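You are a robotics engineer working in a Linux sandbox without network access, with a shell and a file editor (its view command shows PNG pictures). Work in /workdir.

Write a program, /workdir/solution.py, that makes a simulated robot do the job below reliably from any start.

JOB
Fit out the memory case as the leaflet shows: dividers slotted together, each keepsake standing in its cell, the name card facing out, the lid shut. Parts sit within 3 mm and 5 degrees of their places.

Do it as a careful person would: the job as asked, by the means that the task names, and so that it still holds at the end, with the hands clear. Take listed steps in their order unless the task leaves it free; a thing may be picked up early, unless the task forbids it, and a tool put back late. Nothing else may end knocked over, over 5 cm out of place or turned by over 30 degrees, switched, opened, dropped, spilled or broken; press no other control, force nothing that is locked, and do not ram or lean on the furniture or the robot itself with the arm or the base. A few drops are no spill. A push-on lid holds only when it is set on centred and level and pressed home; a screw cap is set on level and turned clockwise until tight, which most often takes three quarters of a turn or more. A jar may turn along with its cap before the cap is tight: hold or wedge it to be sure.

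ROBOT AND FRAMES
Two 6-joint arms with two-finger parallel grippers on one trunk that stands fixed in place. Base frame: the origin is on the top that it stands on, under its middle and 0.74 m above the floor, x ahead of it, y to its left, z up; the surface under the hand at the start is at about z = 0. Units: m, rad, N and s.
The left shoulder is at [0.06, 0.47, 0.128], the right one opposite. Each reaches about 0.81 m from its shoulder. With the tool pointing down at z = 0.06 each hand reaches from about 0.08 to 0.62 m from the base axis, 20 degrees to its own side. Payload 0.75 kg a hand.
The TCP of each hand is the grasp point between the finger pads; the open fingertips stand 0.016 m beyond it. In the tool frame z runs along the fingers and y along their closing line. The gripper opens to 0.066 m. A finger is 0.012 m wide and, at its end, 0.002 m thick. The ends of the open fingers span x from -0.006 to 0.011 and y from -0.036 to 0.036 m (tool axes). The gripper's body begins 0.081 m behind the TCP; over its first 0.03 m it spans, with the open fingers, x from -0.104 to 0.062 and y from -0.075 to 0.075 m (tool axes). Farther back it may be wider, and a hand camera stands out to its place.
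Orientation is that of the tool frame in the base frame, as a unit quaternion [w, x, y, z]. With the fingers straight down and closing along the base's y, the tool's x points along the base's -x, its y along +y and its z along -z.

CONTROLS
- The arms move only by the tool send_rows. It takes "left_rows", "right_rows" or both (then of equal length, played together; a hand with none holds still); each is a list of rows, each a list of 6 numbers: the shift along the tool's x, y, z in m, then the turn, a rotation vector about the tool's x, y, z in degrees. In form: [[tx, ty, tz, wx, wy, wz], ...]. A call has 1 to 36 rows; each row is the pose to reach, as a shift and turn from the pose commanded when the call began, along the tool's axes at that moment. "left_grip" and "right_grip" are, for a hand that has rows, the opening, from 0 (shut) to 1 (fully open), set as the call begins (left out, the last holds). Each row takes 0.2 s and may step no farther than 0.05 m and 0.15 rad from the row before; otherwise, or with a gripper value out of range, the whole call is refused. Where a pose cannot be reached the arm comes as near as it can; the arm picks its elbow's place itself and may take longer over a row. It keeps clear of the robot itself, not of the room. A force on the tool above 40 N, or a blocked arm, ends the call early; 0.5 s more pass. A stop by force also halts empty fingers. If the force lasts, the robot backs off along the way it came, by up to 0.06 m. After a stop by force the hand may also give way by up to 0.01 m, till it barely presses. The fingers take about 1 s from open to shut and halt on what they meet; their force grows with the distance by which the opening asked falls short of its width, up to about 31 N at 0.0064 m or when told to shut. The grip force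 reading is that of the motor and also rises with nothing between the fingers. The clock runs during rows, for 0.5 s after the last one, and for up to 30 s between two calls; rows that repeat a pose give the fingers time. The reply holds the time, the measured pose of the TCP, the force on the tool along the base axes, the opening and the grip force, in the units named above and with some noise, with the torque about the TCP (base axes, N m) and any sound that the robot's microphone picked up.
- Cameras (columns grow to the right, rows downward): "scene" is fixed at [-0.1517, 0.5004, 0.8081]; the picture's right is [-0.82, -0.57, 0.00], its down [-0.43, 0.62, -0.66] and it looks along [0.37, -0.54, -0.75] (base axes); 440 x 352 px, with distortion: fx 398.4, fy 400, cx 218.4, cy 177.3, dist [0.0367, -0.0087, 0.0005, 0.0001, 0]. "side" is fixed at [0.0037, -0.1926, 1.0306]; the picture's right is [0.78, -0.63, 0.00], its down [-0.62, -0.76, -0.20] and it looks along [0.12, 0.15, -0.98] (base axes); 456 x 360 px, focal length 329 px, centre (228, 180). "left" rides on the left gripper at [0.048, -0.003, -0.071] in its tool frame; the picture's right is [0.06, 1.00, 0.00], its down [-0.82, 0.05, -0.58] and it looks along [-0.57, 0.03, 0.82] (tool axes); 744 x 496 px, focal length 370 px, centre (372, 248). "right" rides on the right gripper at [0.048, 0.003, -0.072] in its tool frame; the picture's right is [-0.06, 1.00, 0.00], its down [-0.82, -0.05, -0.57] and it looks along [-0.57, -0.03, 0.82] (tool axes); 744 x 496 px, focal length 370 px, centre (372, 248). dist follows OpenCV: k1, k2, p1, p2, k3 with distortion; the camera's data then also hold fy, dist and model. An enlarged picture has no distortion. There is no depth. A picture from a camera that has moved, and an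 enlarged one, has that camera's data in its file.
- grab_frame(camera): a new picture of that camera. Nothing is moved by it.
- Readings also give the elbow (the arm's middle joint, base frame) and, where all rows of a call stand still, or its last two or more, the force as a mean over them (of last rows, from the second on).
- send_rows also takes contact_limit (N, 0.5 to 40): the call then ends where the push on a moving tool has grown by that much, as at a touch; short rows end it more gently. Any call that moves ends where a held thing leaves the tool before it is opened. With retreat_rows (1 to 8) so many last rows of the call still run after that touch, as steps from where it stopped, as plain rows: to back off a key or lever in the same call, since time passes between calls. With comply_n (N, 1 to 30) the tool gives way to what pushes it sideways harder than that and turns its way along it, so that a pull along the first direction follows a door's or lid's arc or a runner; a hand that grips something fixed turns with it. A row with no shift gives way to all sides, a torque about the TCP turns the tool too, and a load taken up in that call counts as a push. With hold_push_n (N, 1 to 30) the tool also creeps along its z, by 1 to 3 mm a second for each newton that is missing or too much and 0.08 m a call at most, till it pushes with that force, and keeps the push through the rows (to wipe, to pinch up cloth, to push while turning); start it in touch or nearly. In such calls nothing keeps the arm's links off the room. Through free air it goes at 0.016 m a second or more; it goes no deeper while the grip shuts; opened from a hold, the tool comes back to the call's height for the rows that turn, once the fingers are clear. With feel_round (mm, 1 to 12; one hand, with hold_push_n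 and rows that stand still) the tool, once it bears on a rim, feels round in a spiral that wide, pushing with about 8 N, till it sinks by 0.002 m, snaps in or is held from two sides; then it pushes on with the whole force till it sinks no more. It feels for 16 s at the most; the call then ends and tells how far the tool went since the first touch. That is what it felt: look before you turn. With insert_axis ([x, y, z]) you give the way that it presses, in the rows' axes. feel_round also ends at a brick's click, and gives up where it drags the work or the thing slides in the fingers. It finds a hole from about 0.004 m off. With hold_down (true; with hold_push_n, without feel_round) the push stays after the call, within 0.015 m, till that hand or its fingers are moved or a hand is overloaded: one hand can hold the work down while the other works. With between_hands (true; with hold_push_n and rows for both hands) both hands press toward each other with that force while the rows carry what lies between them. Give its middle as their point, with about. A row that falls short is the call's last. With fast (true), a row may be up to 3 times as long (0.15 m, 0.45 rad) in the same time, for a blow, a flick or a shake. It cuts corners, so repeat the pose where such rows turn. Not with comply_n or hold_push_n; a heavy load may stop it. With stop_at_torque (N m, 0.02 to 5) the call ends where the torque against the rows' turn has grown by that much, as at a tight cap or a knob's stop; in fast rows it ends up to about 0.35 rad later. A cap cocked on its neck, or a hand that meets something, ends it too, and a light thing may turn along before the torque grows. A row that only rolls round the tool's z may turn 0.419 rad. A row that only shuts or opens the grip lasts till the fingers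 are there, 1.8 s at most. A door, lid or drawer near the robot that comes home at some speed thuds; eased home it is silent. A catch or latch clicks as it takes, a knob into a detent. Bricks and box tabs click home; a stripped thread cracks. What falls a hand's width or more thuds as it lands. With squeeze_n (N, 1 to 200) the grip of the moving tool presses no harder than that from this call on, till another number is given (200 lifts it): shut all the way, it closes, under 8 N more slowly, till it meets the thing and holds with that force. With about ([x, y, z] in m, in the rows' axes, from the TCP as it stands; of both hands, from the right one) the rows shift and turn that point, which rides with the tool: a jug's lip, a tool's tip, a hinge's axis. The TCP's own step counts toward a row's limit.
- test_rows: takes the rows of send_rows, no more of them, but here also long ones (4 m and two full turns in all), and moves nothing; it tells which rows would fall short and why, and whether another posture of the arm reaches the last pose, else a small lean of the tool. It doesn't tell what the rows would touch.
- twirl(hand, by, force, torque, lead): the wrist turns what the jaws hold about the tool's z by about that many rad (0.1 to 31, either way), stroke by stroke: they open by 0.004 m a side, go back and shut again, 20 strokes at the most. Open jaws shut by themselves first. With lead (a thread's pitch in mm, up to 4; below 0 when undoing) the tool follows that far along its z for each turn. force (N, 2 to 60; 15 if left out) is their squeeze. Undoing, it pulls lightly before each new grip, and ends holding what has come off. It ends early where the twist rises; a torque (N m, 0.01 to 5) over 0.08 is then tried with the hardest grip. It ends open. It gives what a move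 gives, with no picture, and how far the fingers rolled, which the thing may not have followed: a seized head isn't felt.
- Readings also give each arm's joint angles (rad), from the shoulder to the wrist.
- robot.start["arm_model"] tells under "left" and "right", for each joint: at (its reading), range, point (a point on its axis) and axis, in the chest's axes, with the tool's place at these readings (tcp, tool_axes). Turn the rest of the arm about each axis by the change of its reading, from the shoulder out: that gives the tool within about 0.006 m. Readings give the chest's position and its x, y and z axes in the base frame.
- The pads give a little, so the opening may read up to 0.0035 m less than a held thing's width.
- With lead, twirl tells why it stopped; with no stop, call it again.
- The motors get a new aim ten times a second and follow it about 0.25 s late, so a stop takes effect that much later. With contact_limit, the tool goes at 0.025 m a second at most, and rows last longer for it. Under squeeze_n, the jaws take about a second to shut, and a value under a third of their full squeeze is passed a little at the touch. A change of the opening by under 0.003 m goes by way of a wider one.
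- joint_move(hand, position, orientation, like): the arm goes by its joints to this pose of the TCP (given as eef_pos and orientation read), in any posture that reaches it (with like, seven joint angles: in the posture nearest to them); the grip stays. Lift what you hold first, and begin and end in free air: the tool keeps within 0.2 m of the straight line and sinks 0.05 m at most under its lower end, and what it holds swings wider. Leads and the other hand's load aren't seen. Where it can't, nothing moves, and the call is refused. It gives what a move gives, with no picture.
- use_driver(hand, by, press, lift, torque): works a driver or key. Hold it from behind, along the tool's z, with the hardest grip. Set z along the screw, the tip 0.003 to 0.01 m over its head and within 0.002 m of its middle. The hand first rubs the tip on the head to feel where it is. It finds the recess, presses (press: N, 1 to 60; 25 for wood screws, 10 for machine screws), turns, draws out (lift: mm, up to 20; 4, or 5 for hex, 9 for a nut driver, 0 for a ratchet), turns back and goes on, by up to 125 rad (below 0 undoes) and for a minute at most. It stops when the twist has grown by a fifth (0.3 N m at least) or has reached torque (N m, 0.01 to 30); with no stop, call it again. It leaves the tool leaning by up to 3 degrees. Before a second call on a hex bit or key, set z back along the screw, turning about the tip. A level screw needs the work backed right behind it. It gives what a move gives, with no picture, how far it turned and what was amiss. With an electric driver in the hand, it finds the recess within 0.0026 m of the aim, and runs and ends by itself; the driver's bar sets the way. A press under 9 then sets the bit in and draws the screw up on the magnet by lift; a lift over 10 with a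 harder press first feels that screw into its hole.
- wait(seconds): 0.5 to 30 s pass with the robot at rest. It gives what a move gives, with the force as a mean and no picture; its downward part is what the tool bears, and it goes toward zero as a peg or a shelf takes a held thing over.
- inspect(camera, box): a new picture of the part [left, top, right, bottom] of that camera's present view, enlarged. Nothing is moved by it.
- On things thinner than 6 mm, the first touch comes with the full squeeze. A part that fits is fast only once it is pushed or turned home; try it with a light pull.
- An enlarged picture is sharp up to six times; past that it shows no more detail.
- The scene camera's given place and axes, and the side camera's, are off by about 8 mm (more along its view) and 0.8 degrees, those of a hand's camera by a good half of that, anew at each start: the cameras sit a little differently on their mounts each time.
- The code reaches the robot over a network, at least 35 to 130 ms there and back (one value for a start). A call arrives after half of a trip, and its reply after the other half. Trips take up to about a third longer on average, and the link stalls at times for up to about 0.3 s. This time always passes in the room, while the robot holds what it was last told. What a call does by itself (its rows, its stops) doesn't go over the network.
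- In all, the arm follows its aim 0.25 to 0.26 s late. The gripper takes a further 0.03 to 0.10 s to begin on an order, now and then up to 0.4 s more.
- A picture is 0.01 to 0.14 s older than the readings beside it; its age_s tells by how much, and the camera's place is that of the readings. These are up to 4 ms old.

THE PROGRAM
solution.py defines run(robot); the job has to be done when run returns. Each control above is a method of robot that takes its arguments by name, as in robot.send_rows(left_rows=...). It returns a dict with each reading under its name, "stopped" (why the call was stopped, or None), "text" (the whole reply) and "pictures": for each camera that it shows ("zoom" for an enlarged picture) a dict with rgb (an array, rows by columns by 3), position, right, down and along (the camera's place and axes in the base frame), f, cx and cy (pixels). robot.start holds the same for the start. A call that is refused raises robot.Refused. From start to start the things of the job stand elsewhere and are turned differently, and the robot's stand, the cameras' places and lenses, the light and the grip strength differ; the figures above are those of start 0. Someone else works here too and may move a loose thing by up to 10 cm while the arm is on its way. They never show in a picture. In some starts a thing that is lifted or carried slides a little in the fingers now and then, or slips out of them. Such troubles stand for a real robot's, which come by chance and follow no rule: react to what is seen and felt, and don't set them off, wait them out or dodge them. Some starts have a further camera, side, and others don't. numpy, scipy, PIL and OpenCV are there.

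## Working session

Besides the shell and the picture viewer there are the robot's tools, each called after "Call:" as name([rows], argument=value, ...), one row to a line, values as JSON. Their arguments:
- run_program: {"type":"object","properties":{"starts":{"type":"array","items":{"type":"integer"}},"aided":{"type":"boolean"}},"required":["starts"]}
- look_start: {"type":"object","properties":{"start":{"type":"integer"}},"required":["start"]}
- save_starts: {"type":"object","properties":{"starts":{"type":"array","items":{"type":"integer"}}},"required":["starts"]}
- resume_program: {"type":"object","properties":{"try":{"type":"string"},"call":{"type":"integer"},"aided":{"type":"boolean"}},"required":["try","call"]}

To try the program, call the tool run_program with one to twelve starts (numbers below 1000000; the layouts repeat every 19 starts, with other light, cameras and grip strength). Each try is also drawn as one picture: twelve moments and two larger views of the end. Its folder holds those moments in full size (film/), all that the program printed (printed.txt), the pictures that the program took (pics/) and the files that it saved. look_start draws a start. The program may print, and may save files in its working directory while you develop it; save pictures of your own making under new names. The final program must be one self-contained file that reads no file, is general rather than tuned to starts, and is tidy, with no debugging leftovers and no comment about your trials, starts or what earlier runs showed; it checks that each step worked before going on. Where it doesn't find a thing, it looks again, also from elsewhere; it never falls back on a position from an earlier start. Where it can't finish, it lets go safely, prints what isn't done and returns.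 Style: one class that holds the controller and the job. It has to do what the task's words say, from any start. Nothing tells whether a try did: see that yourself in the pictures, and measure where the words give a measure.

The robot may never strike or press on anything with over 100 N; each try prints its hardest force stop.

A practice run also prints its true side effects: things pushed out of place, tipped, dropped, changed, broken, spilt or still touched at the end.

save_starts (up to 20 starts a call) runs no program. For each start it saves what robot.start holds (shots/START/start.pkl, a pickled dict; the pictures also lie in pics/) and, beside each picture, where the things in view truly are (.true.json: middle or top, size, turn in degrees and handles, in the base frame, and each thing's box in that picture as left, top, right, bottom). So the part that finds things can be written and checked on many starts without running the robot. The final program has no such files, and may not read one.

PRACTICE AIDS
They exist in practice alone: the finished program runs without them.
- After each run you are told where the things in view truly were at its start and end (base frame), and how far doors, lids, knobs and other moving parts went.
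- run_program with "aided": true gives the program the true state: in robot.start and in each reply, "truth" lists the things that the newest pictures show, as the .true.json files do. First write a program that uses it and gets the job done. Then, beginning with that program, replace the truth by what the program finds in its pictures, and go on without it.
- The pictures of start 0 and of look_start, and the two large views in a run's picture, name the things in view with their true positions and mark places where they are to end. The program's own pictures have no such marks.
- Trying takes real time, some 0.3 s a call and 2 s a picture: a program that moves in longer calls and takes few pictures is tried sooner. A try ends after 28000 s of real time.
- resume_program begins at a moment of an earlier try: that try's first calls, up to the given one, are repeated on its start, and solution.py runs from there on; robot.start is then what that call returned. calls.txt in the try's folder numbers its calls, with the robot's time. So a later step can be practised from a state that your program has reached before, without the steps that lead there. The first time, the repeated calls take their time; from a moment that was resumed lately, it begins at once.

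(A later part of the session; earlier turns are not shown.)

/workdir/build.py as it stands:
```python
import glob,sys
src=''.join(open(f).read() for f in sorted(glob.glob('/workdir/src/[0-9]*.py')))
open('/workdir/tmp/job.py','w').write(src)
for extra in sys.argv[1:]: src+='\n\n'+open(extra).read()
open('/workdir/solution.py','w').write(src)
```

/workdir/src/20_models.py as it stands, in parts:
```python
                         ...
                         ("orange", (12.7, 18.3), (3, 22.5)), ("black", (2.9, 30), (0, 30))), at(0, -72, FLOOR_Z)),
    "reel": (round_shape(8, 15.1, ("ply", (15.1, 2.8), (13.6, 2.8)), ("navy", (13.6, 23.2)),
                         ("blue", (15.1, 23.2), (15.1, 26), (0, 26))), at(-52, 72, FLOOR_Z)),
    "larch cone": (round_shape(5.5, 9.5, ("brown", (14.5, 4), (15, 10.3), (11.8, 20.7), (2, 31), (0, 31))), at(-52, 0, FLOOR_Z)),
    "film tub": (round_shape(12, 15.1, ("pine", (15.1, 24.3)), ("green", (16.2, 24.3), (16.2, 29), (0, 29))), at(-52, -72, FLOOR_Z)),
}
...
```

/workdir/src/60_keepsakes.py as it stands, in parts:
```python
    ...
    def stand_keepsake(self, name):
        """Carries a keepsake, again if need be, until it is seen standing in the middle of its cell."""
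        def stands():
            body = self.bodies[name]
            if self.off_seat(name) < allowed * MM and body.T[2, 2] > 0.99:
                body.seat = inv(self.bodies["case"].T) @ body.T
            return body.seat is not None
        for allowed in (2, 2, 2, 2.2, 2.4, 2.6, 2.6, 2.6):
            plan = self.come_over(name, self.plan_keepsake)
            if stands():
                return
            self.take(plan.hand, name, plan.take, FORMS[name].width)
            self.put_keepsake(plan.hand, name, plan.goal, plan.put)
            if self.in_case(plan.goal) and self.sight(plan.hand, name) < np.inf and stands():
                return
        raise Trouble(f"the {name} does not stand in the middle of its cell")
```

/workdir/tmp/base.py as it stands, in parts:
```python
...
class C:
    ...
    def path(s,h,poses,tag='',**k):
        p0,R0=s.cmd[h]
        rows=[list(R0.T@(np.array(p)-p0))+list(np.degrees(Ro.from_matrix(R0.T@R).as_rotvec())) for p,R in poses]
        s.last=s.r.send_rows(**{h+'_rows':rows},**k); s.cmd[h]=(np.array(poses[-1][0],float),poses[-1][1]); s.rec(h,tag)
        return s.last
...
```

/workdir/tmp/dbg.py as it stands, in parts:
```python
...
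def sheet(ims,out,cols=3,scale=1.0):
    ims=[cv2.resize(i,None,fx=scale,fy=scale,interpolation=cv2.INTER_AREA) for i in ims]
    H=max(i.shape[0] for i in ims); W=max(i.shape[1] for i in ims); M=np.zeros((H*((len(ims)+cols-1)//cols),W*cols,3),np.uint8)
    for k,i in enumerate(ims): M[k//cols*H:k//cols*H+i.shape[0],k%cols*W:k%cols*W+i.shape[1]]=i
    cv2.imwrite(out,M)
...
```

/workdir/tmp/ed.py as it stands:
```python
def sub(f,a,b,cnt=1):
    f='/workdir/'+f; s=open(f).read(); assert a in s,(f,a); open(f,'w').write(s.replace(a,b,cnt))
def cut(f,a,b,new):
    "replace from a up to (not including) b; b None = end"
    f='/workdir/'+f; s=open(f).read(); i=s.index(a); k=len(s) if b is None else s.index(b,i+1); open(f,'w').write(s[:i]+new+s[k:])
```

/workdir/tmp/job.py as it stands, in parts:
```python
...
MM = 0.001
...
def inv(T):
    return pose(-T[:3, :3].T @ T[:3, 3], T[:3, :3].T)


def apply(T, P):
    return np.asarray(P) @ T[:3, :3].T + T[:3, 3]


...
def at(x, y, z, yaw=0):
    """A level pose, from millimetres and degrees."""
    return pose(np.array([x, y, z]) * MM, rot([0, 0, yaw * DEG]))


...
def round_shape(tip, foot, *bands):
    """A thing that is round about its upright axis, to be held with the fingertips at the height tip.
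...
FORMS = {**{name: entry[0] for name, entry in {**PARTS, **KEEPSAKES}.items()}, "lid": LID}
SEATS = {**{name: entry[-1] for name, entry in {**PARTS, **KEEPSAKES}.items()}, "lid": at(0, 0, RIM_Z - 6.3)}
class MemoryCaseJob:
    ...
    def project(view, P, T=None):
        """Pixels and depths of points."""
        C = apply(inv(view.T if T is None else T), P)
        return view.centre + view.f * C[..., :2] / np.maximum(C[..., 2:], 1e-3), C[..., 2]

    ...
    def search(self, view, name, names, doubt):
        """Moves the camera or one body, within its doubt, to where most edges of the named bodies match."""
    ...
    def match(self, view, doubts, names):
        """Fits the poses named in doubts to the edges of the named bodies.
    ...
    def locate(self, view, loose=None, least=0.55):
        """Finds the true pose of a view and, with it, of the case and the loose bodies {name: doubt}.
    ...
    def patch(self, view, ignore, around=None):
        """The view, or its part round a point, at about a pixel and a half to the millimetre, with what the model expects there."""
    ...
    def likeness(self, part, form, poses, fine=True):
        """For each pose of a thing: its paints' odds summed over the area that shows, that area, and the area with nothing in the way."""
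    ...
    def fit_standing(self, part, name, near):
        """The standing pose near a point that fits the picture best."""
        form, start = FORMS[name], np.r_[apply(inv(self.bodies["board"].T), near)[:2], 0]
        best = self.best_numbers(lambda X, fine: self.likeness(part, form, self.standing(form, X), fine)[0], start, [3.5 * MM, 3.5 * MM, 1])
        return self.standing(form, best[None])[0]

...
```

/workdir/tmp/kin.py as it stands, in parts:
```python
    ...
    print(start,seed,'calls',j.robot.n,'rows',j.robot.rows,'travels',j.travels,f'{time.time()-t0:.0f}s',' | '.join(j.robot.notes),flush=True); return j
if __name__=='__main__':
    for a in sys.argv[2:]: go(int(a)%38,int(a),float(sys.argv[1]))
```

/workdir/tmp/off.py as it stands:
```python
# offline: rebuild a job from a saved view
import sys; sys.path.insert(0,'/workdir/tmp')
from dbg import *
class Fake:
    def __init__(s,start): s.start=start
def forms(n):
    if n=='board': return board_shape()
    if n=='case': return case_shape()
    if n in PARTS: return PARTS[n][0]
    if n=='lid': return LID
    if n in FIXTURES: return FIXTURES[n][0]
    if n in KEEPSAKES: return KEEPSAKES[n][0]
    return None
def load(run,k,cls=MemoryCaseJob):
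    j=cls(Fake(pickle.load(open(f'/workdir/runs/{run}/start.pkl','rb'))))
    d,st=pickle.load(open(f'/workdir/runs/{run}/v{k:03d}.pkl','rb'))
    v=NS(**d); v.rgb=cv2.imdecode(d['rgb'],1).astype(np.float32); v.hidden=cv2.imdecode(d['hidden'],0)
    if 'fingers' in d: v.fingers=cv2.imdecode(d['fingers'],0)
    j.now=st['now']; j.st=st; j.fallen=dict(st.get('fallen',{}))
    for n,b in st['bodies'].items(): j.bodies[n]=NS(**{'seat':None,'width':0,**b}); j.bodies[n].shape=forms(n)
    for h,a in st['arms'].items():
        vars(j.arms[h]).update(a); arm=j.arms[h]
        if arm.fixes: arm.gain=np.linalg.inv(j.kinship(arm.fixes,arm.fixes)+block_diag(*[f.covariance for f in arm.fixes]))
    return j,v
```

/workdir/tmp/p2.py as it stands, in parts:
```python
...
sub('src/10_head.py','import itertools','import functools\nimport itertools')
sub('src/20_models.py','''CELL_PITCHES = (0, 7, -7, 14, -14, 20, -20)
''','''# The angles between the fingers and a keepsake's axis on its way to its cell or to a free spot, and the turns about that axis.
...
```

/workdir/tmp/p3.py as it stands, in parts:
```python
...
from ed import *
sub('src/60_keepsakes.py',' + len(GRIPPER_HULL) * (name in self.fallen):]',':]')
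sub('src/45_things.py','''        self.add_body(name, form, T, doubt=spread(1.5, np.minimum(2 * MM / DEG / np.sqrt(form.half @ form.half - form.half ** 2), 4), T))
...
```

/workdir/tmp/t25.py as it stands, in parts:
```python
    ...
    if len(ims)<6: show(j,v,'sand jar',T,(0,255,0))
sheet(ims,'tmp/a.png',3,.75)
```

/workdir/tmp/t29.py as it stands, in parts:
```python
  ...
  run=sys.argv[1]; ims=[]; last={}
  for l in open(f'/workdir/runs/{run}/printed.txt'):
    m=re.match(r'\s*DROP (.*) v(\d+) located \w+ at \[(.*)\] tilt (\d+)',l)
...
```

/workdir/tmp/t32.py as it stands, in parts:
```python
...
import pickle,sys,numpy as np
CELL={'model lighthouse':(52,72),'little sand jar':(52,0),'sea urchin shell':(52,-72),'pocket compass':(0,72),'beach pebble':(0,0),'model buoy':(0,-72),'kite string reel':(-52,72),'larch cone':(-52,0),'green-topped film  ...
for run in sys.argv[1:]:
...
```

```bash
cd /workdir && cat > tmp/t33.py <<'E'
import pickle,sys,numpy as np
run,a,b=sys.argv[1],int(sys.argv[2]),int(sys.argv[3])
f,log=pickle.load(open(f'runs/{run}/log.pkl','rb'))
for n,k,A,r in log:
    if a<=n<=b:
        h='left' if 'left_rows' in A or A.get('camera')=='left' else 'right'
        c=[t for t in r.get('truth',[]) if t['name']=='memory case']
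        print(n,k,h,len(A.get(h+'_rows',[])),'grip',round(A.get(h+'_grip',np.nan)*66,1),'open',round(r[h+'_opening']*1000,1),'pos',(np.array(r[h+'_eef_pos'])*1000).round(1),'F',r[h+'_ft_force'],r[h+'_grasp_force'],c[0]['centre'] if c else '')
E
python3 tmp/t33.py 021_start13 224 232; python3 tmp/t33.py 022_start31 244 255;  python3 tmp/t33.py 021_start8 308 316; python3 tmp/t33.py 022_start34 350 358
```

```text
224 send_rows right 19 grip nan open 33.8 pos [264.1  57.8  87.6] F [-6.0, -15.8, -2.7] 12.8 [0.262, -0.016, 0.028]
244 send_rows right 1 grip nan open 33.3 pos [268.4  58.   66.8] F [6.3, 15.1, 0.1] 13.0 [0.262, -0.016, 0.028]
245 send_rows right 1 grip nan open 33.3 pos [267.7  57.   66.1] F [-0.7, -3.4, 1.1] 12.8 [0.262, -0.016, 0.028]
246 send_rows right 5 grip nan open 33.3 pos [267.9  57.4  31.6] F [1.5, 2.6, 6.6] 13.0 [0.262, -0.016, 0.028]
247 send_rows right 1 grip nan open 33.3 pos [267.6  57.4  31.3] F [5.3, 11.9, -2.0] 13.3 [0.262, -0.016, 0.028]
248 send_rows right 1 grip nan open 33.3 pos [267.3  57.4  31.2] F [4.7, 10.8, -1.8] 13.1 [0.262, -0.016, 0.028]
249 send_rows right 2 grip nan open 33.3 pos [267.5  56.6  29. ] F [2.2, 5.4, 3.7] 13.0 [0.262, -0.016, 0.028]
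250 send_rows right 1 grip nan open 33.3 pos [267.4  56.5  31.2] F [-3.6, -11.8, -1.3] 12.8 [0.262, -0.016, 0.028]
251 send_rows right 1 grip nan open 33.3 pos [267.3  57.3  31.7] F [-4.6, -13.4, -0.4] 12.6 [0.262, -0.016, 0.028]
252 send_rows right 2 grip nan open 33.3 pos [267.4  57.3  31.2] F [3.5, 7.0, 6.8] 12.2 [0.262, -0.016, 0.028]
253 send_rows right 1 grip 39.1 open 38.5 pos [267.9  55.9  29.7] F [2.6, 6.3, 5.7] 0.0 [0.263, -0.014, 0.028]
254 send_rows right 5 grip nan open 39.5 pos [268.4  56.2  82.9] F [-1.8, -5.3, -3.3] 0.0 [0.263, -0.014, 0.028]
255 send_rows right 1 grip 66.0 open 66.1 pos [268.3  56.3  83.5] F [-1.7, -5.9, -2.7] 0.0 [0.263, -0.014, 0.028]
308 send_rows right 10 grip nan open 29.6 pos [271.4 -92.2  88.3] F [-3.2, -7.1, -0.9] 12.1 [0.263, -0.014, 0.028]Traceback (most recent call last):
  File "/workdir/tmp/t33.py", line 8, in <module>
    print(n,k,h,len(A.get(h+'_rows',[])),'grip',round(A.get(h+'_grip',np.nan)*66,1),'open',round(r[h+'_opening']*1000,1),'pos',(np.array(r[h+'_eef_pos'])*1000).round(1),'F',r[h+'_ft_force'],r[h+'_grasp_force'],c[0]['centre'] if c else '')
                                                                                                 ~^^^^^^^^^^^^^^
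KeyError: 'right_opening'
Traceback (most recent call last):
  File "/workdir/tmp/t33.py", line 8, in <module>
    print(n,k,h,len(A.get(h+'_rows',[])),'grip',round(A.get(h+'_grip',np.nan)*66,1),'open',round(r[h+'_opening']*1000,1),'pos',(np.array(r[h+'_eef_pos'])*1000).round(1),'F',r[h+'_ft_force'],r[h+'_grasp_force'],c[0]['centre'] if c else '')
                                                                                                 ~^^^^^^^^^^^^^^
KeyError: 'right_opening'
Traceback (most recent call last):
  File "/workdir/tmp/t33.py", line 8, in <module>
    print(n,k,h,len(A.get(h+'_rows',[])),'grip',round(A.get(h+'_grip',np.nan)*66,1),'open',round(r[h+'_opening']*1000,1),'pos',(np.array(r[h+'_eef_pos'])*1000).round(1),'F',r[h+'_ft_force'],r[h+'_grasp_force'],c[0]['centre'] if c else '')
                                                                                                 ~^^^^^^^^^^^^^^
KeyError: 'right_opening'
```

```bash
cd /workdir && sed -i "s/    if a<=n<=b:/    if a<=n<=b and k=='send_rows':/" tmp/t33.py; python3 tmp/t33.py 021_start13 224 232;  python3 tmp/t33.py 021_start8 308 316; python3 tmp/t33.py 022_start34 350 358;  python3 tmp/t33.py 022_start34 280 286; python3 tmp/t33.py 022_start36 254 260; python3 tmp/t33.py 022_start35 241 247; grep -A4 '^compass' runs/022_start31/printed.txt
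```

```text
224 send_rows right 19 grip nan open 33.8 pos [264.1  57.8  87.6] F [-6.0, -15.8, -2.7] 12.8 [0.262, -0.016, 0.028]
226 send_rows right 2 grip nan open 33.8 pos [265.2  59.   67. ] F [6.7, 17.3, -0.3] 13.8 [0.262, -0.016, 0.028]
227 send_rows right 5 grip nan open 33.8 pos [265.4  59.7  35.7] F [0.2, 2.9, 3.7] 13.1 [0.262, -0.016, 0.028]
228 send_rows right 1 grip nan open 33.8 pos [265.9  59.1  34.7] F [6.2, 14.1, 0.7] 13.4 [0.262, -0.016, 0.028]
229 send_rows right 2 grip nan open 33.5 pos [266.6  58.1  32.7] F [5.7, 12.2, 3.3] 13.4 [0.262, -0.016, 0.028]
230 send_rows right 1 grip 40.6 open 38.2 pos [266.9  57.5  31.8] F [2.4, 3.3, 5.5] 0.1 [0.263, -0.014, 0.028]
231 send_rows right 1 grip 36.0 open 38.2 pos [266.9  57.5  31.8] F [2.5, 5.7, 6.5] 0.1 [0.263, -0.014, 0.028]
232 send_rows right 5 grip nan open 35.6 pos [266.6  57.4  78.6] F [0.3, 0.1, -4.1] 0.0 [0.263, -0.014, 0.028]
308 send_rows right 10 grip nan open 29.6 pos [271.4 -92.2  88.3] F [-3.2, -7.1, -0.9] 12.1 [0.263, -0.014, 0.028]
310 send_rows right 3 grip nan open 29.6 pos [274.3 -91.6  66.2] F [0.5, 1.3, 3.2] 12.9 [0.263, -0.014, 0.028]
311 send_rows right 5 grip nan open 29.6 pos [274.3 -91.4  34.8] F [0.7, 0.8, 2.6] 12.1 [0.263, -0.014, 0.028]
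312 send_rows right 1 grip nan open 29.6 pos [273.3 -91.1  33.7] F [4.5, 7.8, -2.3] 12.2 [0.263, -0.014, 0.028]
313 send_rows right 2 grip nan open 29.6 pos [272.8 -91.3  30.8] F [-1.4, -1.0, 4.7] 12.4 [0.263, -0.014, 0.028]
314 send_rows right 1 grip 35.5 open 35.6 pos [272.5 -89.8  31.1] F [1.2, 2.2, -0.8] 0.1 [0.262, -0.016, 0.028]
315 send_rows right 5 grip nan open 35.6 pos [273.6 -89.7  81.9] F [0.4, 0.0, -3.8] 0.1 [0.262, -0.016, 0.028]
316 send_rows right 1 grip 66.0 open 65.6 pos [273.3 -90.   82.4] F [-1.3, -2.9, 1.2] 0.1 [0.262, -0.016, 0.028]
351 send_rows right 2 grip nan open 30.0 pos [214.6 -95.6  76. ] F [1.7, -0.2, 2.3] 13.6 [0.262, -0.015, 0.028]
352 send_rows right 6 grip nan open 30.0 pos [214.6 -94.6  41.8] F [0.3, 1.9, 3.3] 14.2 [0.262, -0.015, 0.028]
353 send_rows right 1 grip nan open 30.0 pos [215.6 -96.4  41.6] F [3.4, 7.3, -2.1] 14.3 [0.262, -0.015, 0.028]
354 send_rows right 2 grip nan open 30.0 pos [216.  -96.2  37. ] F [-0.2, -0.7, 1.6] 13.9 [0.262, -0.015, 0.028]
355 send_rows right 1 grip 38.4 open 39.0 pos [215.6 -95.7  37. ] F [-0.5, -0.7, 1.4] 0.1 [0.261, -0.016, 0.028]
356 send_rows right 5 grip nan open 39.0 pos [214.4 -97.6  86.1] F [-0.7, -0.1, -4.4] 0.1 [0.261, -0.016, 0.028]
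357 send_rows right 1 grip 66.0 open 65.9 pos [214.1 -97.9  86.3] F [-0.8, -1.1, 0.1] 0.0 [0.261, -0.016, 0.028]
280 send_rows right 1 grip nan open 29.6 pos [271.3 -95.3  66.8] F [1.1, 2.7, -1.0] 12.6 [0.261, -0.014, 0.028]
281 send_rows right 5 grip nan open 29.6 pos [272.5 -95.4  35.5] F [0.5, 1.1, 3.1] 12.9 [0.261, -0.014, 0.028]
282 send_rows right 1 grip nan open 29.6 pos [272.  -94.8  33.3] F [4.7, 7.3, -1.6] 12.5 [0.261, -0.014, 0.028]
283 send_rows right 1 grip nan open 29.6 pos [271.2 -94.4  34.2] F [-1.4, -1.6, -3.8] 12.6 [0.261, -0.014, 0.028]
284 send_rows right 2 grip nan open 29.6 pos [272.1 -94.5  30.5] F [1.6, 0.2, 3.9] 12.0 [0.261, -0.014, 0.028]
285 send_rows right 1 grip 35.5 open 35.5 pos [272.3 -94.6  30. ] F [-0.5, -0.9, 3.9] 0.1 [0.262, -0.016, 0.028]
286 send_rows right 5 grip nan open 35.5 pos [272.4 -94.6  81.6] F [0.0, 0.1, -4.4] 0.0 [0.262, -0.016, 0.028]
254 send_rows right 1 grip nan open 33.4 pos [268.   57.8  66.3] F [7.5, 17.2, 0.5] 13.3 [0.262, -0.015, 0.028]
255 send_rows right 1 grip nan open 33.4 pos [266.3  58.   66.5] F [6.5, 16.8, -0.4] 13.2 [0.262, -0.015, 0.028]
256 send_rows right 5 grip nan open 33.4 pos [265.8  58.8  36.1] F [-0.1, 2.0, 1.9] 12.6 [0.262, -0.015, 0.028]
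257 send_rows right 2 grip nan open 33.4 pos [265.7  58.3  34. ] F [-0.9, -3.2, 5.7] 12.6 [0.262, -0.015, 0.028]
258 send_rows right 1 grip 39.1 open 39.0 pos [266.4  57.1  34.5] F [0.2, 4.3, 3.1] 0.1 [0.262, -0.014, 0.028]
259 send_rows right 5 grip nan open 39.5 pos [266.2  57.   83.5] F [0.2, 3.0, -2.0] 0.0 [0.262, -0.014, 0.028]
260 send_rows right 1 grip 66.0 open 65.9 pos [266.5  56.5  87.1] F [-3.5, -8.0, -3.4] 0.0 [0.262, -0.014, 0.028]
241 send_rows right 1 grip nan open 33.3 pos [266.4   5.   63.2] F [3.4, 5.7, -1.7] 14.2 [0.262, -0.065, 0.028]
242 send_rows right 1 grip nan open 33.3 pos [266.3   5.4  63.5] F [3.8, 8.5, -2.7] 14.4 [0.262, -0.065, 0.028]
243 send_rows right 5 grip nan open 33.3 pos [267.7   5.8  33.9] F [-0.2, 0.7, 2.1] 14.8 [0.262, -0.065, 0.028]
244 send_rows right 2 grip nan open 33.3 pos [267.8   5.2  31.3] F [1.6, 2.4, 6.6] 14.6 [0.262, -0.065, 0.028]
245 send_rows right 1 grip 39.1 open 37.7 pos [268.1   4.6  31.2] F [1.5, 2.0, 7.7] 0.1 [0.262, -0.064, 0.028]
246 send_rows right 1 grip 35.5 open 35.1 pos [269.1   6.   31.1] F [0.6, 1.5, 2.2] 0.1 [0.262, -0.064, 0.028]
247 send_rows right 5 grip nan open 35.1 pos [268.5   6.   80.7] F [0.3, 0.9, -4.4] 0.1 [0.262, -0.064, 0.028]
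compass call 231 t 333.7
   sight v68 moved 0.5 [1968.74, 2.12, 1.0] tilt 0 off 446.5 ([-0.4, -0.2, 0.0], 'tilt', 0) 
   sight v69 moved 0.1 [1950.01, 2.12, 1.0] tilt 0 off 446.5 ([-0.3, -0.1, 0.0], 'tilt', 0) 
   grasp right 33.3 of 34.6 13.6 [-0.54 -0.1  -1.07  0.07  0.04  0.19] pitch 0 call 239
   put [ 0.6 -0.1  1.9] tilt 1 33.3 [3.5, 7.0, 6.8] call 252
```

```bash
cd /workdir && export OMP_NUM_THREADS=1 OPENBLAS_NUM_THREADS=1 && cat > tmp/t34.py <<'E'
# in-case check pictures: measured offset against true offset (both relative to the case)
import sys,re; sys.path.insert(0,'/workdir/tmp')
from off import *
KN={'lighthouse':'model lighthouse','sand jar':'little sand jar','shell':'sea urchin shell','compass':'pocket compass','pebble':'beach pebble','buoy':'model buoy','reel':'kite string reel','larch cone':'larch cone','film tub':'green-topped film tub'}
def samples(runs):
    for run in runs:
        name=None; 
        for l in open(f'/workdir/runs/{run}/printed.txt'):
            m=re.match(r'([a-z ]+) call \d+',l)
            if m and not l.startswith(' '): name=m[1]
            m=re.match(r'\s+sight v(\d+)',l)
            if m and name in KN: yield run,int(m[1]),name
def true_off(st,name):
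    T=st['truth']
    if KN[name] not in st['fresh'] : return None
    c=np.array(T['memory case']['centre'][:2])*1000+[2.7,0]
    return np.array(T[KN[name]]['centre'][:2])*1000-c-SEATS[name][:2,3]*1000
if __name__=='__main__':
    out=[]
    for run,k,name in samples(sys.argv[2:]):
        d,st=pickle.load(open(f'/workdir/runs/{run}/v{k:03d}.pkl','rb')); t=true_off(st,name)
        if t is None or np.abs(t).max()>9 or st['truth'][KN[name]]['tilt']>3: continue
        j,v=load(run,k); v.located=j.locate(v)
        mid=apply(j.bodies[name].T,FORMS[name].middle); part=j.patch(v,[name],mid); T=j.fit_standing(part,name,mid)
        m=(inv(j.bodies['case'].T@SEATS[name])@T)[:2,3]*1000; look=(inv(j.bodies['case'].T)@T)[:3,3]-(inv(j.bodies['case'].T)@v.T)[:3,3]
        out.append((run,k,name,m,t,look)); print(run,k,name,m.round(1),t.round(1),(m-t).round(1),(look*1000).round(),v.located,flush=True)
    pickle.dump(out,open(sys.argv[1],'wb'))
E
python3 build.py; (python3 tmp/t34.py tmp/m0.pkl 021_start8 021_start13 022_start31 017_start4 017_start5 017_start9 > tmp/o0.txt 2>&1 & python3 tmp/t34.py tmp/m1.pkl 022_start34 022_start35 022_start36 019_start14 017_start7 017_start10 > tmp/o1.txt 2>&1; wait); tail -3 tmp/o0.txt tmp/o1.txt; python3 - <<'E'
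import pickle,numpy as np
np.set_printoptions(precision=2,suppress=True,linewidth=200)
D=pickle.load(open('/workdir/tmp/m0.pkl','rb'))+pickle.load(open('/workdir/tmp/m1.pkl','rb'))
for n in dict.fromkeys(d[2] for d in D):
    E=np.array([d[3]-d[4] for d in D if d[2]==n]); L=np.array([d[5] for d in D if d[2]==n]); u=L[:,:2]/np.linalg.norm(L[:,:2],axis=1)[:,None]
    print(n,len(E),'mean',E.mean(0),'sd',E.std(0),'along',(E*u).sum(1).round(1),'look',(L.mean(0)*1000).round(), 'put sd',np.array([d[3] for d in D if d[2]==n]).mean(0),np.array([d[3] for d in D if d[2]==n]).std(0))
M=np.array([np.linalg.norm(d[3]) for d in D]); print(np.percentile(M,[25,50,75,90]))
E
```

```text
lighthouse 12 mean [-0.1  -0.34] sd [0.38 0.52] along [-0.8 -0.7 -0.2 -0.1  0.4 -0.2 -0.5 -0.4 -0.4 -0.5 -0.4  0.3] look [  32.    1. -144.] put sd [ 0.11 -0.01] [0.72 0.73]
sand jar 15 mean [ 0.11 -0.22] sd [0.34 0.6 ] along [ 0.2 -0.2  0.1 -0.2  0.2  0.   1.1 -0.1  0.  -0.1 -0.2 -0.   0.1  0.5  0.6] look [  45.   -5. -143.] put sd [0.88 0.12] [0.98 0.33]
shell 15 mean [-0.18  0.07] sd [0.59 0.39] along [ 0.1 -0.  -0.3 -0.4 -0.2 -0.2 -0.2 -0.8  1.1  0.8  0.5 -0.4  0.4  0.2  1.3] look [  41.   -6. -142.] put sd [-0.01  0.6 ] [1.16 0.46]
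compass 18 mean [0.19 0.08] sd [0.36 0.37] along [ 0.1  0.5  0.5  0.5  0.8  0.2  0.3  0.6  0.7  0.1  0.1 -0.2 -0.3 -0.4 -0.4 -0.1  0.2  0.1] look [  44.   -1. -140.] put sd [ 0.71 -0.64] [0.98 0.83]
pebble 15 mean [0.31 0.13] sd [0.3  0.47] along [ 0.3  0.3  0.3  0.3  0.8  0.6  0.8  0.2  0.3  0.5 -0.5  0.4  0.1 -0.   0.4] look [  45.   -5. -140.] put sd [0.75 0.2 ] [1.09 0.39]
buoy 12 mean [ 0.32 -0.13] sd [0.5  0.44] along [-0.   0.9  0.2  0.7 -0.2  0.7  1.1 -0.4 -0.1 -0.4  0.5  0.9] look [  44.   -6. -144.] put sd [0.28 0.04] [0.67 0.54]
reel 12 mean [0.29 0.06] sd [0.82 0.5 ] along [-0.1  2.   1.3  0.9  0.9  0.4  0.3 -0.2  1.  -0.2  0.4  0.7] look [  36.   -1. -143.] put sd [0.76 0.23] [0.89 0.81]
larch cone 21 mean [ 0.01 -0.26] sd [0.46 0.51] along [-0.6  0.1 -0.1  0.4  0.4  0.   0.  -0.2  0.6 -0.   0.3  0.4  1.3 -0.6  0.5 -0.6 -0.3 -0.2 -0.7 -0.4  0.4] look [  43.   -3. -136.] put sd [0.6  0.36] [1.68 0.63]
film tub 15 mean [ 0.79 -0.36] sd [0.57 0.48] along [ 0.2  1.3  0.9  0.4  0.9  1.5  1.6  1.5  0.8  0.5  0.8  1.4 -0.1  1.1 -0.4] look [  47.   -2. -146.] put sd [0.36 0.24] [0.9  1.06]
[0.82 1.23 1.71 2.29]tail: option used in invalid context -- 3
```

```bash
cd /workdir && export OMP_NUM_THREADS=1 OPENBLAS_NUM_THREADS=1 && cat > tmp/t35.py <<'E'
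import sys; sys.path.insert(0,'/workdir/tmp')
from t34 import *
D=pickle.load(open('/workdir/tmp/m0.pkl','rb'))+pickle.load(open('/workdir/tmp/m1.pkl','rb'))
def overlay(j,v,name,T,z=5,half=45):
    f=FORMS[name]; c=j.project(v,apply(T,f.middle))[0].round().astype(int); half=int(.026*v.f/j.project(v,apply(T,f.middle))[1])
    z=300/(2*half)
    M=np.array([[z,0,-(c[0]-half-.5)*z-.5],[0,z,-(c[1]-half-.5)*z-.5]]); im=cv2.warpAffine(np.clip(v.rgb[...,::-1]*1.4,0,255).astype(np.uint8),M,(300,300),flags=cv2.INTER_CUBIC)
    a=np.linspace(0,2*np.pi,40)
    for r,h in f.outline:
        if r>0:
            for p in j.project(v,apply(T,np.c_[r*np.cos(a),r*np.sin(a),0*a+h]))[0]: cv2.circle(im,tuple(((M@[*p,1])*16).astype(int)),8,(0,0,255),-1,cv2.LINE_AA,4)
    return np.ascontiguousarray(im[::-1,::-1])
if __name__=='__main__':
    ims=[]
    for name in sys.argv[1].split(','):
      seen=set()
      for run,k,n,m,t,look in D:
        if n==name and run not in seen and len(seen)<5 and run>'019':
            seen.add(run); j,v=load(run,k); j.locate(v); im=overlay(j,v,n,j.bodies['case'].T@SEATS[n]@at(*m,0)); cv2.putText(im,f'{run} {k} {(m-t).round(1)}',(3,12),0,.4,(0,255,255)); ims.append(im)
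    sheet(ims,'tmp/a.png',5)
E
python3 tmp/t35.py 'film tub,reel,lighthouse,buoy'
```

```text
(no output)
```

View /workdir/tmp/a.png

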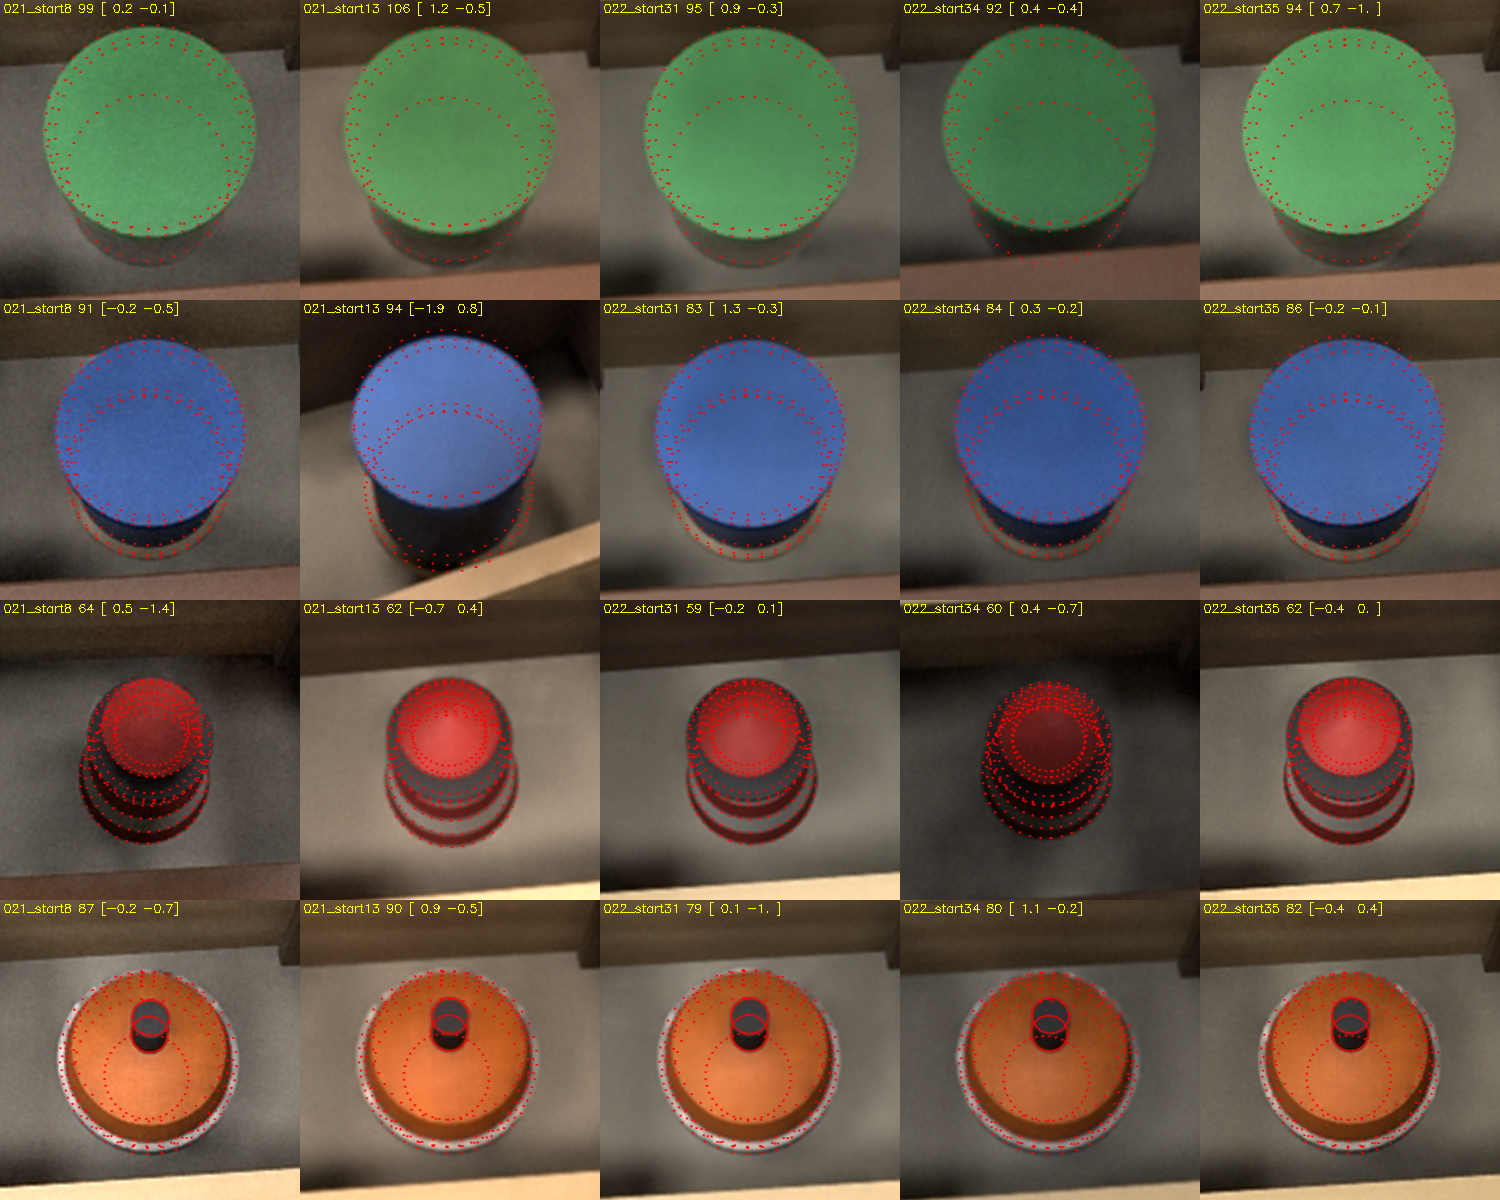

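```bash
cd /workdir && export OMP_NUM_THREADS=1 OPENBLAS_NUM_THREADS=1 && cat > tmp/t36.py <<'E'
import sys; sys.path.insert(0,'/workdir/tmp')
from t34 import *
import job
D=pickle.load(open('/workdir/tmp/m0.pkl','rb'))+pickle.load(open('/workdir/tmp/m1.pkl','rb'))
V={'film tub':[FORMS['film tub'],
   round_shape(12, 15.1, ("pine", (15.1, 24.3), (16.2, 24.3), (16.2, 29)), ("green", (0, 29))),
   round_shape(12, 15.1, ("pine", (15.1, 24.3), (16.2, 24.3), (16.2, 27.5)), ("green", (16.2,29),(0, 29)))],
 'reel':[FORMS['reel'],
   round_shape(8, 15.1, ("ply", (15.1, 2.8), (13.6, 2.8)), ("navy", (13.6, 23.2), (15.1, 23.2), (15.1, 26)), ("blue", (0, 26))),
   round_shape(8, 15.1, ("ply", (15.1, 2.8), (13.6, 2.8)), ("navy", (13.6, 23.2), (15.1, 23.2), (15.1, 25)), ("blue", (15.1,26),(0, 26)))]}
name=sys.argv[1]; R=[]
for run,k,n,m,t,look in D:
    if n!=name: continue
    j,v=load(run,k); j.locate(v); mid=apply(j.bodies[n].T,FORMS[n].middle); part=j.patch(v,[n],mid); u=look[:2]/np.linalg.norm(look[:2]); r=[]
    for f in V[name]:
        job.FORMS[n]=f; T=j.fit_standing(part,n,mid); m=(inv(j.bodies['case'].T@SEATS[n])@T)[:2,3]*1000; L=j.likeness(part,f,T[None]); r+=[(m-t)@u,L[0][0]/L[1][0]]
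    job.FORMS[n]=V[name][0]; R.append(r); print(run,k,np.round(r,2))
print(np.mean(R,0),np.std(R,0))
E
(python3 tmp/t36.py 'film tub' > tmp/o0.txt & python3 tmp/t36.py reel > tmp/o1.txt; wait); cat tmp/o0.txt tmp/o1.txt; cat tmp/t29.py
```

```text
021_start8 99 [ 0.17  2.53 -0.21  2.46 -0.09  2.49]
021_start13 106 [1.25 2.53 0.9  2.46 0.95 2.49]
022_start31 95 [0.93 2.5  0.66 2.43 0.68 2.46]
017_start4 95 [0.44 2.7  0.12 2.65 0.21 2.67]
017_start5 90 [0.92 2.43 0.71 2.36 0.75 2.39]
017_start9 92 [1.54 2.35 1.07 2.27 1.15 2.3 ]
017_start9 93 [1.63 2.36 1.27 2.28 1.33 2.31]
017_start9 94 [1.45 2.37 0.94 2.32 1.03 2.35]
017_start9 96 [0.84 2.52 0.26 2.47 0.46 2.49]
022_start34 92 [0.46 2.56 0.17 2.49 0.19 2.52]
022_start35 94 [0.76 2.43 0.53 2.37 0.59 2.39]
022_start36 96 [1.42 2.45 0.66 2.46 0.8  2.48]
019_start14 98 [-0.12  2.59 -0.23  2.52 -0.23  2.54]
017_start7 93 [1.11 2.5  0.67 2.43 0.69 2.46]
017_start10 91 [-0.35  2.53 -0.76  2.45 -0.67  2.48]
[0.831 2.491 0.45  2.429 0.524 2.455] [0.587 0.091 0.535 0.094 0.532 0.092]
021_start8 91 [-0.15  2.31 -0.26  2.3  -0.22  2.31]
021_start13 94 [2.03 1.9  1.28 1.93 1.46 1.93]
022_start31 83 [1.34 2.28 1.1  2.28 1.27 2.28]
017_start4 87 [0.92 2.3  0.69 2.3  0.76 2.3 ]
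017_start5 78 [0.88 2.31 0.54 2.31 0.72 2.31]
017_start9 84 [ 0.41  2.35 -0.02  2.34  0.1   2.35]
022_start34 84 [0.32 2.3  0.22 2.29 0.25 2.3 ]
022_start35 86 [-0.25  2.31 -0.51  2.3  -0.45  2.31]
022_start36 88 [0.97 2.4  0.7  2.4  0.76 2.4 ]
019_start14 90 [-0.24  2.33 -0.76  2.32 -0.58  2.32]
017_start7 85 [0.43 2.29 0.33 2.28 0.34 2.29]
017_start10 83 [0.72 2.3  0.67 2.3  0.69 2.3 ]
[0.615 2.282 0.331 2.28  0.425 2.283] [0.649 0.119 0.597 0.109 0.613 0.111]
# fallen finder on the drop data. usage: t29.py run [name filter]
import sys,re; sys.path.insert(0,'/workdir/tmp')
from off import *
def overlay(j,v,name,T,half=70):
    f=FORMS[name]; im=np.clip(v.rgb[...,::-1]*1.2,0,255).astype(np.uint8); z=2; im=cv2.resize(im,None,fx=z,fy=z,interpolation=cv2.INTER_CUBIC)
    S=f.rough; P=apply(T,S.points); face=((v.T[:3,3]-P)*(S.normals@T[:3,:3].T)).sum(1)>0
    for p,k in zip(j.project(v,P[face])[0],S.paint[face]): cv2.circle(im,tuple((p*z+.5*z).astype(int)),1,(0,0,255) if k==S.paint[0] else (0,255,255),-1)
    a,b=(j.project(v,apply(T,[f.middle,f.middle+[0,0,.03]]))[0]*z).astype(int); cv2.line(im,tuple(a),tuple(b),(255,0,255),2)
    h=int(max(np.ptp(j.project(v,P)[0],axis=0).max()*z*.75,90)); im=cv2.getRectSubPix(im,(2*h,2*h),tuple(map(float,a)))
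    return cv2.resize(im[::-1,::-1],(300,300),interpolation=cv2.INTER_AREA)
if __name__=='__main__':
  run=sys.argv[1]; ims=[]; last={}
  for l in open(f'/workdir/runs/{run}/printed.txt'):
    m=re.match(r'\s*DROP (.*) v(\d+) located \w+ at \[(.*)\] tilt (\d+)',l)
    if not m or not re.search(sys.argv[2] if len(sys.argv)>2 else '',m[1]): continue
    name,k,p,tilt=m[1],int(m[2]),np.array(m[3].split(),float),int(m[4])
    j,v=load(run,k); j.locate(v); B=j.bodies['board'].T
    for n,T in last.items():
        if n!=name and n not in j.bodies: j.add_body(n,FORMS[n],T)
    j.fallen[name]=B@at(*(p+[15,15,50]),0); t=time.time(); j.fit_note=None; j.spot(v,[name])
    if name in j.bodies:
        T=j.bodies[name].T; e=apply(inv(B)@T,FORMS[name].middle)*1000-p; last[name]=T
        print(name,k,'err',e.round(1),'tilt',round(np.degrees(np.arccos(T[2,2]))),'true',tilt,np.round(j.fit_note[1:],2),f'{time.time()-t:.1f}s',flush=True); ims.append(overlay(j,v,name,T))
        cv2.putText(ims[-1],f'{k}',(3,14),0,.5,(0,255,255))
    else: print(name,k,'NOT FOUND',j.fit_note,f'{time.time()-t:.1f}s',flush=True)
  sheet(ims,f'/workdir/tmp/m_{run}.jpg',6,.9)
```

```bash
cd /workdir && export OMP_NUM_THREADS=1 OPENBLAS_NUM_THREADS=1 && python3 - <<'E'
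import sys; sys.path.insert(0,'tmp')
from ed import *
sub('src/20_models.py','''("navy", (13.6, 23.2)),
                         ("blue", (15.1, 23.2), (15.1, 26), (0, 26)))''','''("navy", (13.6, 23.2), (15.1, 23.2), (15.1, 26)),
                         ("blue", (0, 26)))''')
sub('src/20_models.py','''("pine", (15.1, 24.3)), ("green", (16.2, 24.3), (16.2, 29), (0, 29))''','''("pine", (15.1, 24.3), (16.2, 24.3), (16.2, 29)), ("green", (0, 29))''')
sub('src/60_keepsakes.py','(2, 2, 2, 2.2, 2.4, 2.6, 2.6, 2.6)','(1.5, 1.5, 1.7, 1.9, 2.1, 2.3, 2.5, 2.7)')
sub('tmp/t29.py',"j,v=load(run,k); j.locate(v)","j,v=load(run,k,J); j.locate(v)")
sub('tmp/t29.py',"if __name__","""class J(MemoryCaseJob):
    def evidence(j,part,name,T,least):
        t,s,w=(v[0] for v in j.likeness(part,FORMS[name],T[None])); j.fit_note=name,round(t),round(t/max(s,1),2),round(s/max(w,1),2); return super().evidence(part,name,T,least)
if __name__""")
E
python3 build.py; grep -h DROP runs/020_start1*/printed.txt | grep -E 'tub|compass|reel'; grep DROP runs/020_start12/printed.txt | awk '{print $0}' | sed -n '1~3p'; grep DROP runs/020_start15/printed.txt | sed -n '1~3p'
```

```text
   DROP compass v45 located True at [ 102. -363.   13.] tilt 0 yaw 23.0 went 4
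   DROP compass v46 located True at [ 102. -363.   13.] tilt 0 yaw 23.0 went 0
   DROP compass v47 located True at [ 102. -363.   13.] tilt 0 yaw 23.0 went 0
   DROP reel v60 located True at [ 325. -342.   13.] tilt 180 yaw -123.0 went 92
   DROP reel v61 located True at [ 325. -342.   13.] tilt 180 yaw -123.0 went 0
   DROP film tub v69 located True at [ 138. -176.   22.] tilt 88 yaw -49.0 went 24
   DROP film tub v70 located True at [ 138. -176.   22.] tilt 88 yaw -49.0 went 0
   DROP film tub v71 located True at [ 138. -176.   22.] tilt 88 yaw -49.0 went 0
   DROP compass v69 located True at [-5. 73. 18.] tilt 180 yaw 145.0 went 27
   DROP compass v70 located True at [-5. 73. 18.] tilt 180 yaw 145.0 went 0
   DROP compass v71 located True at [-5. 73. 18.] tilt 180 yaw 145.0 went 0
   DROP reel v84 located True at [-51.  87.  24.] tilt 0 yaw 98.0 went 1
   DROP reel v85 located True at [-51.  87.  24.] tilt 0 yaw 98.0 went 0
   DROP reel v86 located True at [-51.  87.  24.] tilt 0 yaw 98.0 went 0
   DROP film tub v94 located True at [-48. -59.  27.] tilt 88 yaw -93.0 went 8
   DROP film tub v95 located True at [-48. -59.  27.] tilt 88 yaw -93.0 went 0
   DROP film tub v96 located True at [-48. -59.  27.] tilt 88 yaw -93.0 went 0
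   DROP far long divider v13 located True at [-11. 159.  51.] tilt 17 yaw -90.0 went 2
   DROP near long divider v17 located True at [-26.   3.  45.] tilt 11 yaw -90.0 went 0
   DROP left short divider v21 located True at [  -8. -195.    8.] tilt 90 yaw -105.0 went 21
   DROP right short divider v25 located True at [  0. -33.  37.] tilt 11 yaw 180.0 went 2
   DROP lighthouse v30 located True at [ -19. -343.   22.] tilt 0 yaw 51.0 went 0
   DROP sand jar v35 located True at [ 152. -259.   22.] tilt 0 yaw 178.0 went 5
   DROP shell v40 located True at [-138.  128.   11.] tilt 180 yaw 102.0 went 71
   DROP compass v45 located True at [ 102. -363.   13.] tilt 0 yaw 23.0 went 4
   DROP pebble v50 located True at [  84. -197.   16.] tilt 0 yaw -132.0 went 5
   DROP buoy v55 located True at [  58. -291.   21.] tilt 0 yaw 41.0 went 2
   DROP reel v60 located True at [ 325. -342.   13.] tilt 180 yaw -123.0 went 92
   DROP larch cone v65 located True at [-129. -222.   18.] tilt 21 yaw -46.0 went 0
   DROP film tub v70 located True at [ 138. -176.   22.] tilt 88 yaw -49.0 went 0
   DROP name card v74 located True at [  21. -161.   11.] tilt 92 yaw 178.0 went 0
   DROP lighthouse v54 located True at [ 259. -249.   16.] tilt 0 yaw 129.0 went 10
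   DROP sand jar v59 located True at [ 55. -21.  27.] tilt 180 yaw -16.0 went 34
   DROP shell v64 located True at [147.  96.  17.] tilt 0 yaw 169.0 went 1
   DROP compass v69 located True at [-5. 73. 18.] tilt 180 yaw 145.0 went 27
   DROP pebble v74 located True at [-1. 16. 21.] tilt 0 yaw -84.0 went 1
   DROP buoy v79 located True at [-12. -80.  23.] tilt 129 yaw 146.0 went 27
   DROP reel v84 located True at [-51.  87.  24.] tilt 0 yaw 98.0 went 1
   DROP larch cone v89 located True at [-64.  16.  23.] tilt 132 yaw 48.0 went 36
   DROP film tub v94 located True at [-48. -59.  27.] tilt 88 yaw -93.0 went 8
   DROP name card v98 located True at [-41. -45.  43.] tilt 94 yaw -90.0 went 19
```

```bash
cd /workdir && export OMP_NUM_THREADS=1 OPENBLAS_NUM_THREADS=1 && cat > tmp/t37.py <<'E'
import sys,re; sys.path.insert(0,'/workdir/tmp')
from off import *
ims=[]
for run in ('020_start12','020_start15'):
  for l in open(f'/workdir/runs/{run}/printed.txt'):
    m=re.match(r'\s*DROP (.*) v(\d+) located \w+ at \[(.*)\] tilt (\d+)',l)
    if not m or not re.search(sys.argv[1],m[1]) or int(m[4])<30: continue
    name,k,p,tilt=m[1],int(m[2]),np.array(m[3].split(),float),int(m[4])
    j,v=load(run,k); j.locate(v); c,d=j.project(v,apply(j.bodies['board'].T,p*MM)); h=int(.035*v.f/d)
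    im=cv2.resize(cv2.getRectSubPix(np.clip(v.rgb[...,::-1]*1.3,0,255).astype(np.uint8),(2*h,2*h),tuple(map(float,c)))[::-1,::-1],(250,250),interpolation=cv2.INTER_CUBIC); cv2.putText(im,f'{run[-2:]} {k} {name} {tilt}',(3,12),0,.4,(0,255,255)); ims.append(im)
sheet(ims,'tmp/a.png',6)
E
python3 tmp/t37.py 'tub|compass|reel|cone|jar|buoy|shell'; (python3 tmp/t29.py 020_start12 'tub|reel|cone|shell' > tmp/o0.txt & python3 tmp/t29.py 020_start15 'tub|compass|cone|jar|buoy' > tmp/o1.txt; wait); cat tmp/o0.txt tmp/o1.txt
```

```text
shell 40 err [-0.3  0.9  0. ] tilt 0 true 180 [2320.     2.9    1. ] 3.0s
shell 41 err [-0.9  0.7  0. ] tilt 0 true 180 [2324.      2.85    1.  ] 2.9s
shell 42 err [0.1 0.8 0. ] tilt 0 true 180 [2292.      2.89    1.  ] 2.9s
reel 60 err [-0.4  0.   0.6] tilt 177 true 180 [2294.      2.36    1.  ] 3.3s
reel 61 err [0.1 0.1 0.4] tilt 178 true 180 [2170.      2.49    1.  ] 2.8s
larch cone 64 err [ 1.2  0.1 -0.3] tilt 20 true 21 [1392.      2.12    1.  ] 2.2s
larch cone 65 err [ 1.2 -0.1 -0.3] tilt 21 true 21 [1368.      2.14    1.  ] 2.3s
larch cone 66 err [ 1.3  0.6 -0.3] tilt 21 true 21 [1259.      2.12    1.  ] 2.3s
film tub 69 NOT FOUND ('film tub', 0, np.float64(0.0), np.float64(0.0)) 3.8s
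film tub 70 NOT FOUND ('film tub', 13, np.float64(0.57), np.float64(0.02)) 4.5s
film tub 71 err [1.2 0.4 1.4] tilt 78 true 88 [957.     0.95   1.  ] 2.7s
sand jar 59 err [ 0.1 -0.5  0.3] tilt 172 true 180 [1213.      1.83    1.  ] 3.1s
sand jar 60 err [ 5.1 -1.4  0.3] tilt 146 true 180 [1080.      1.74    1.  ] 3.1s
sand jar 61 err [-0.2 -1.1  0.4] tilt 171 true 180 [1218.      2.08    1.  ] 2.8s
compass 69 err [233.6  72.8  44.3] tilt 58 true 180 [894.     1.06   0.9 ] 6.5s
compass 70 NOT FOUND ('compass', -151, np.float64(-0.24), np.float64(0.75)) 6.4s
compass 71 err [-1.9 -0.5  2.3] tilt 172 true 180 [865.     1.     0.91] 2.5s
buoy 79 err [ 0.4  0.6 -0.4] tilt 134 true 129 [1194.      1.9     0.99] 2.4s
buoy 80 err [ 0.3 -0.1 -0.1] tilt 135 true 129 [1020.      1.65    1.  ] 2.7s
buoy 81 NOT FOUND ('buoy', -291, np.float64(-1.71), np.float64(0.25)) 6.1s
larch cone 89 err [2.6 5.3 3.8] tilt 0 true 132 [1589.      2.39    1.  ] 2.8s
larch cone 90 err [2.9 5.1 3.8] tilt 0 true 132 [1437.      2.29    1.  ] 2.9s
larch cone 91 err [5.4 3.7 3.8] tilt 0 true 132 [1149.      2.21    0.85] 2.2s
film tub 94 NOT FOUND ('film tub', -729, np.float64(-0.97), np.float64(0.73)) 7.4s
film tub 95 NOT FOUND ('film tub', 0, np.float64(0.0), np.float64(0.0)) 10.4s
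film tub 96 NOT FOUND ('film tub', 244, np.float64(0.92), np.float64(0.27)) 11.4s
```

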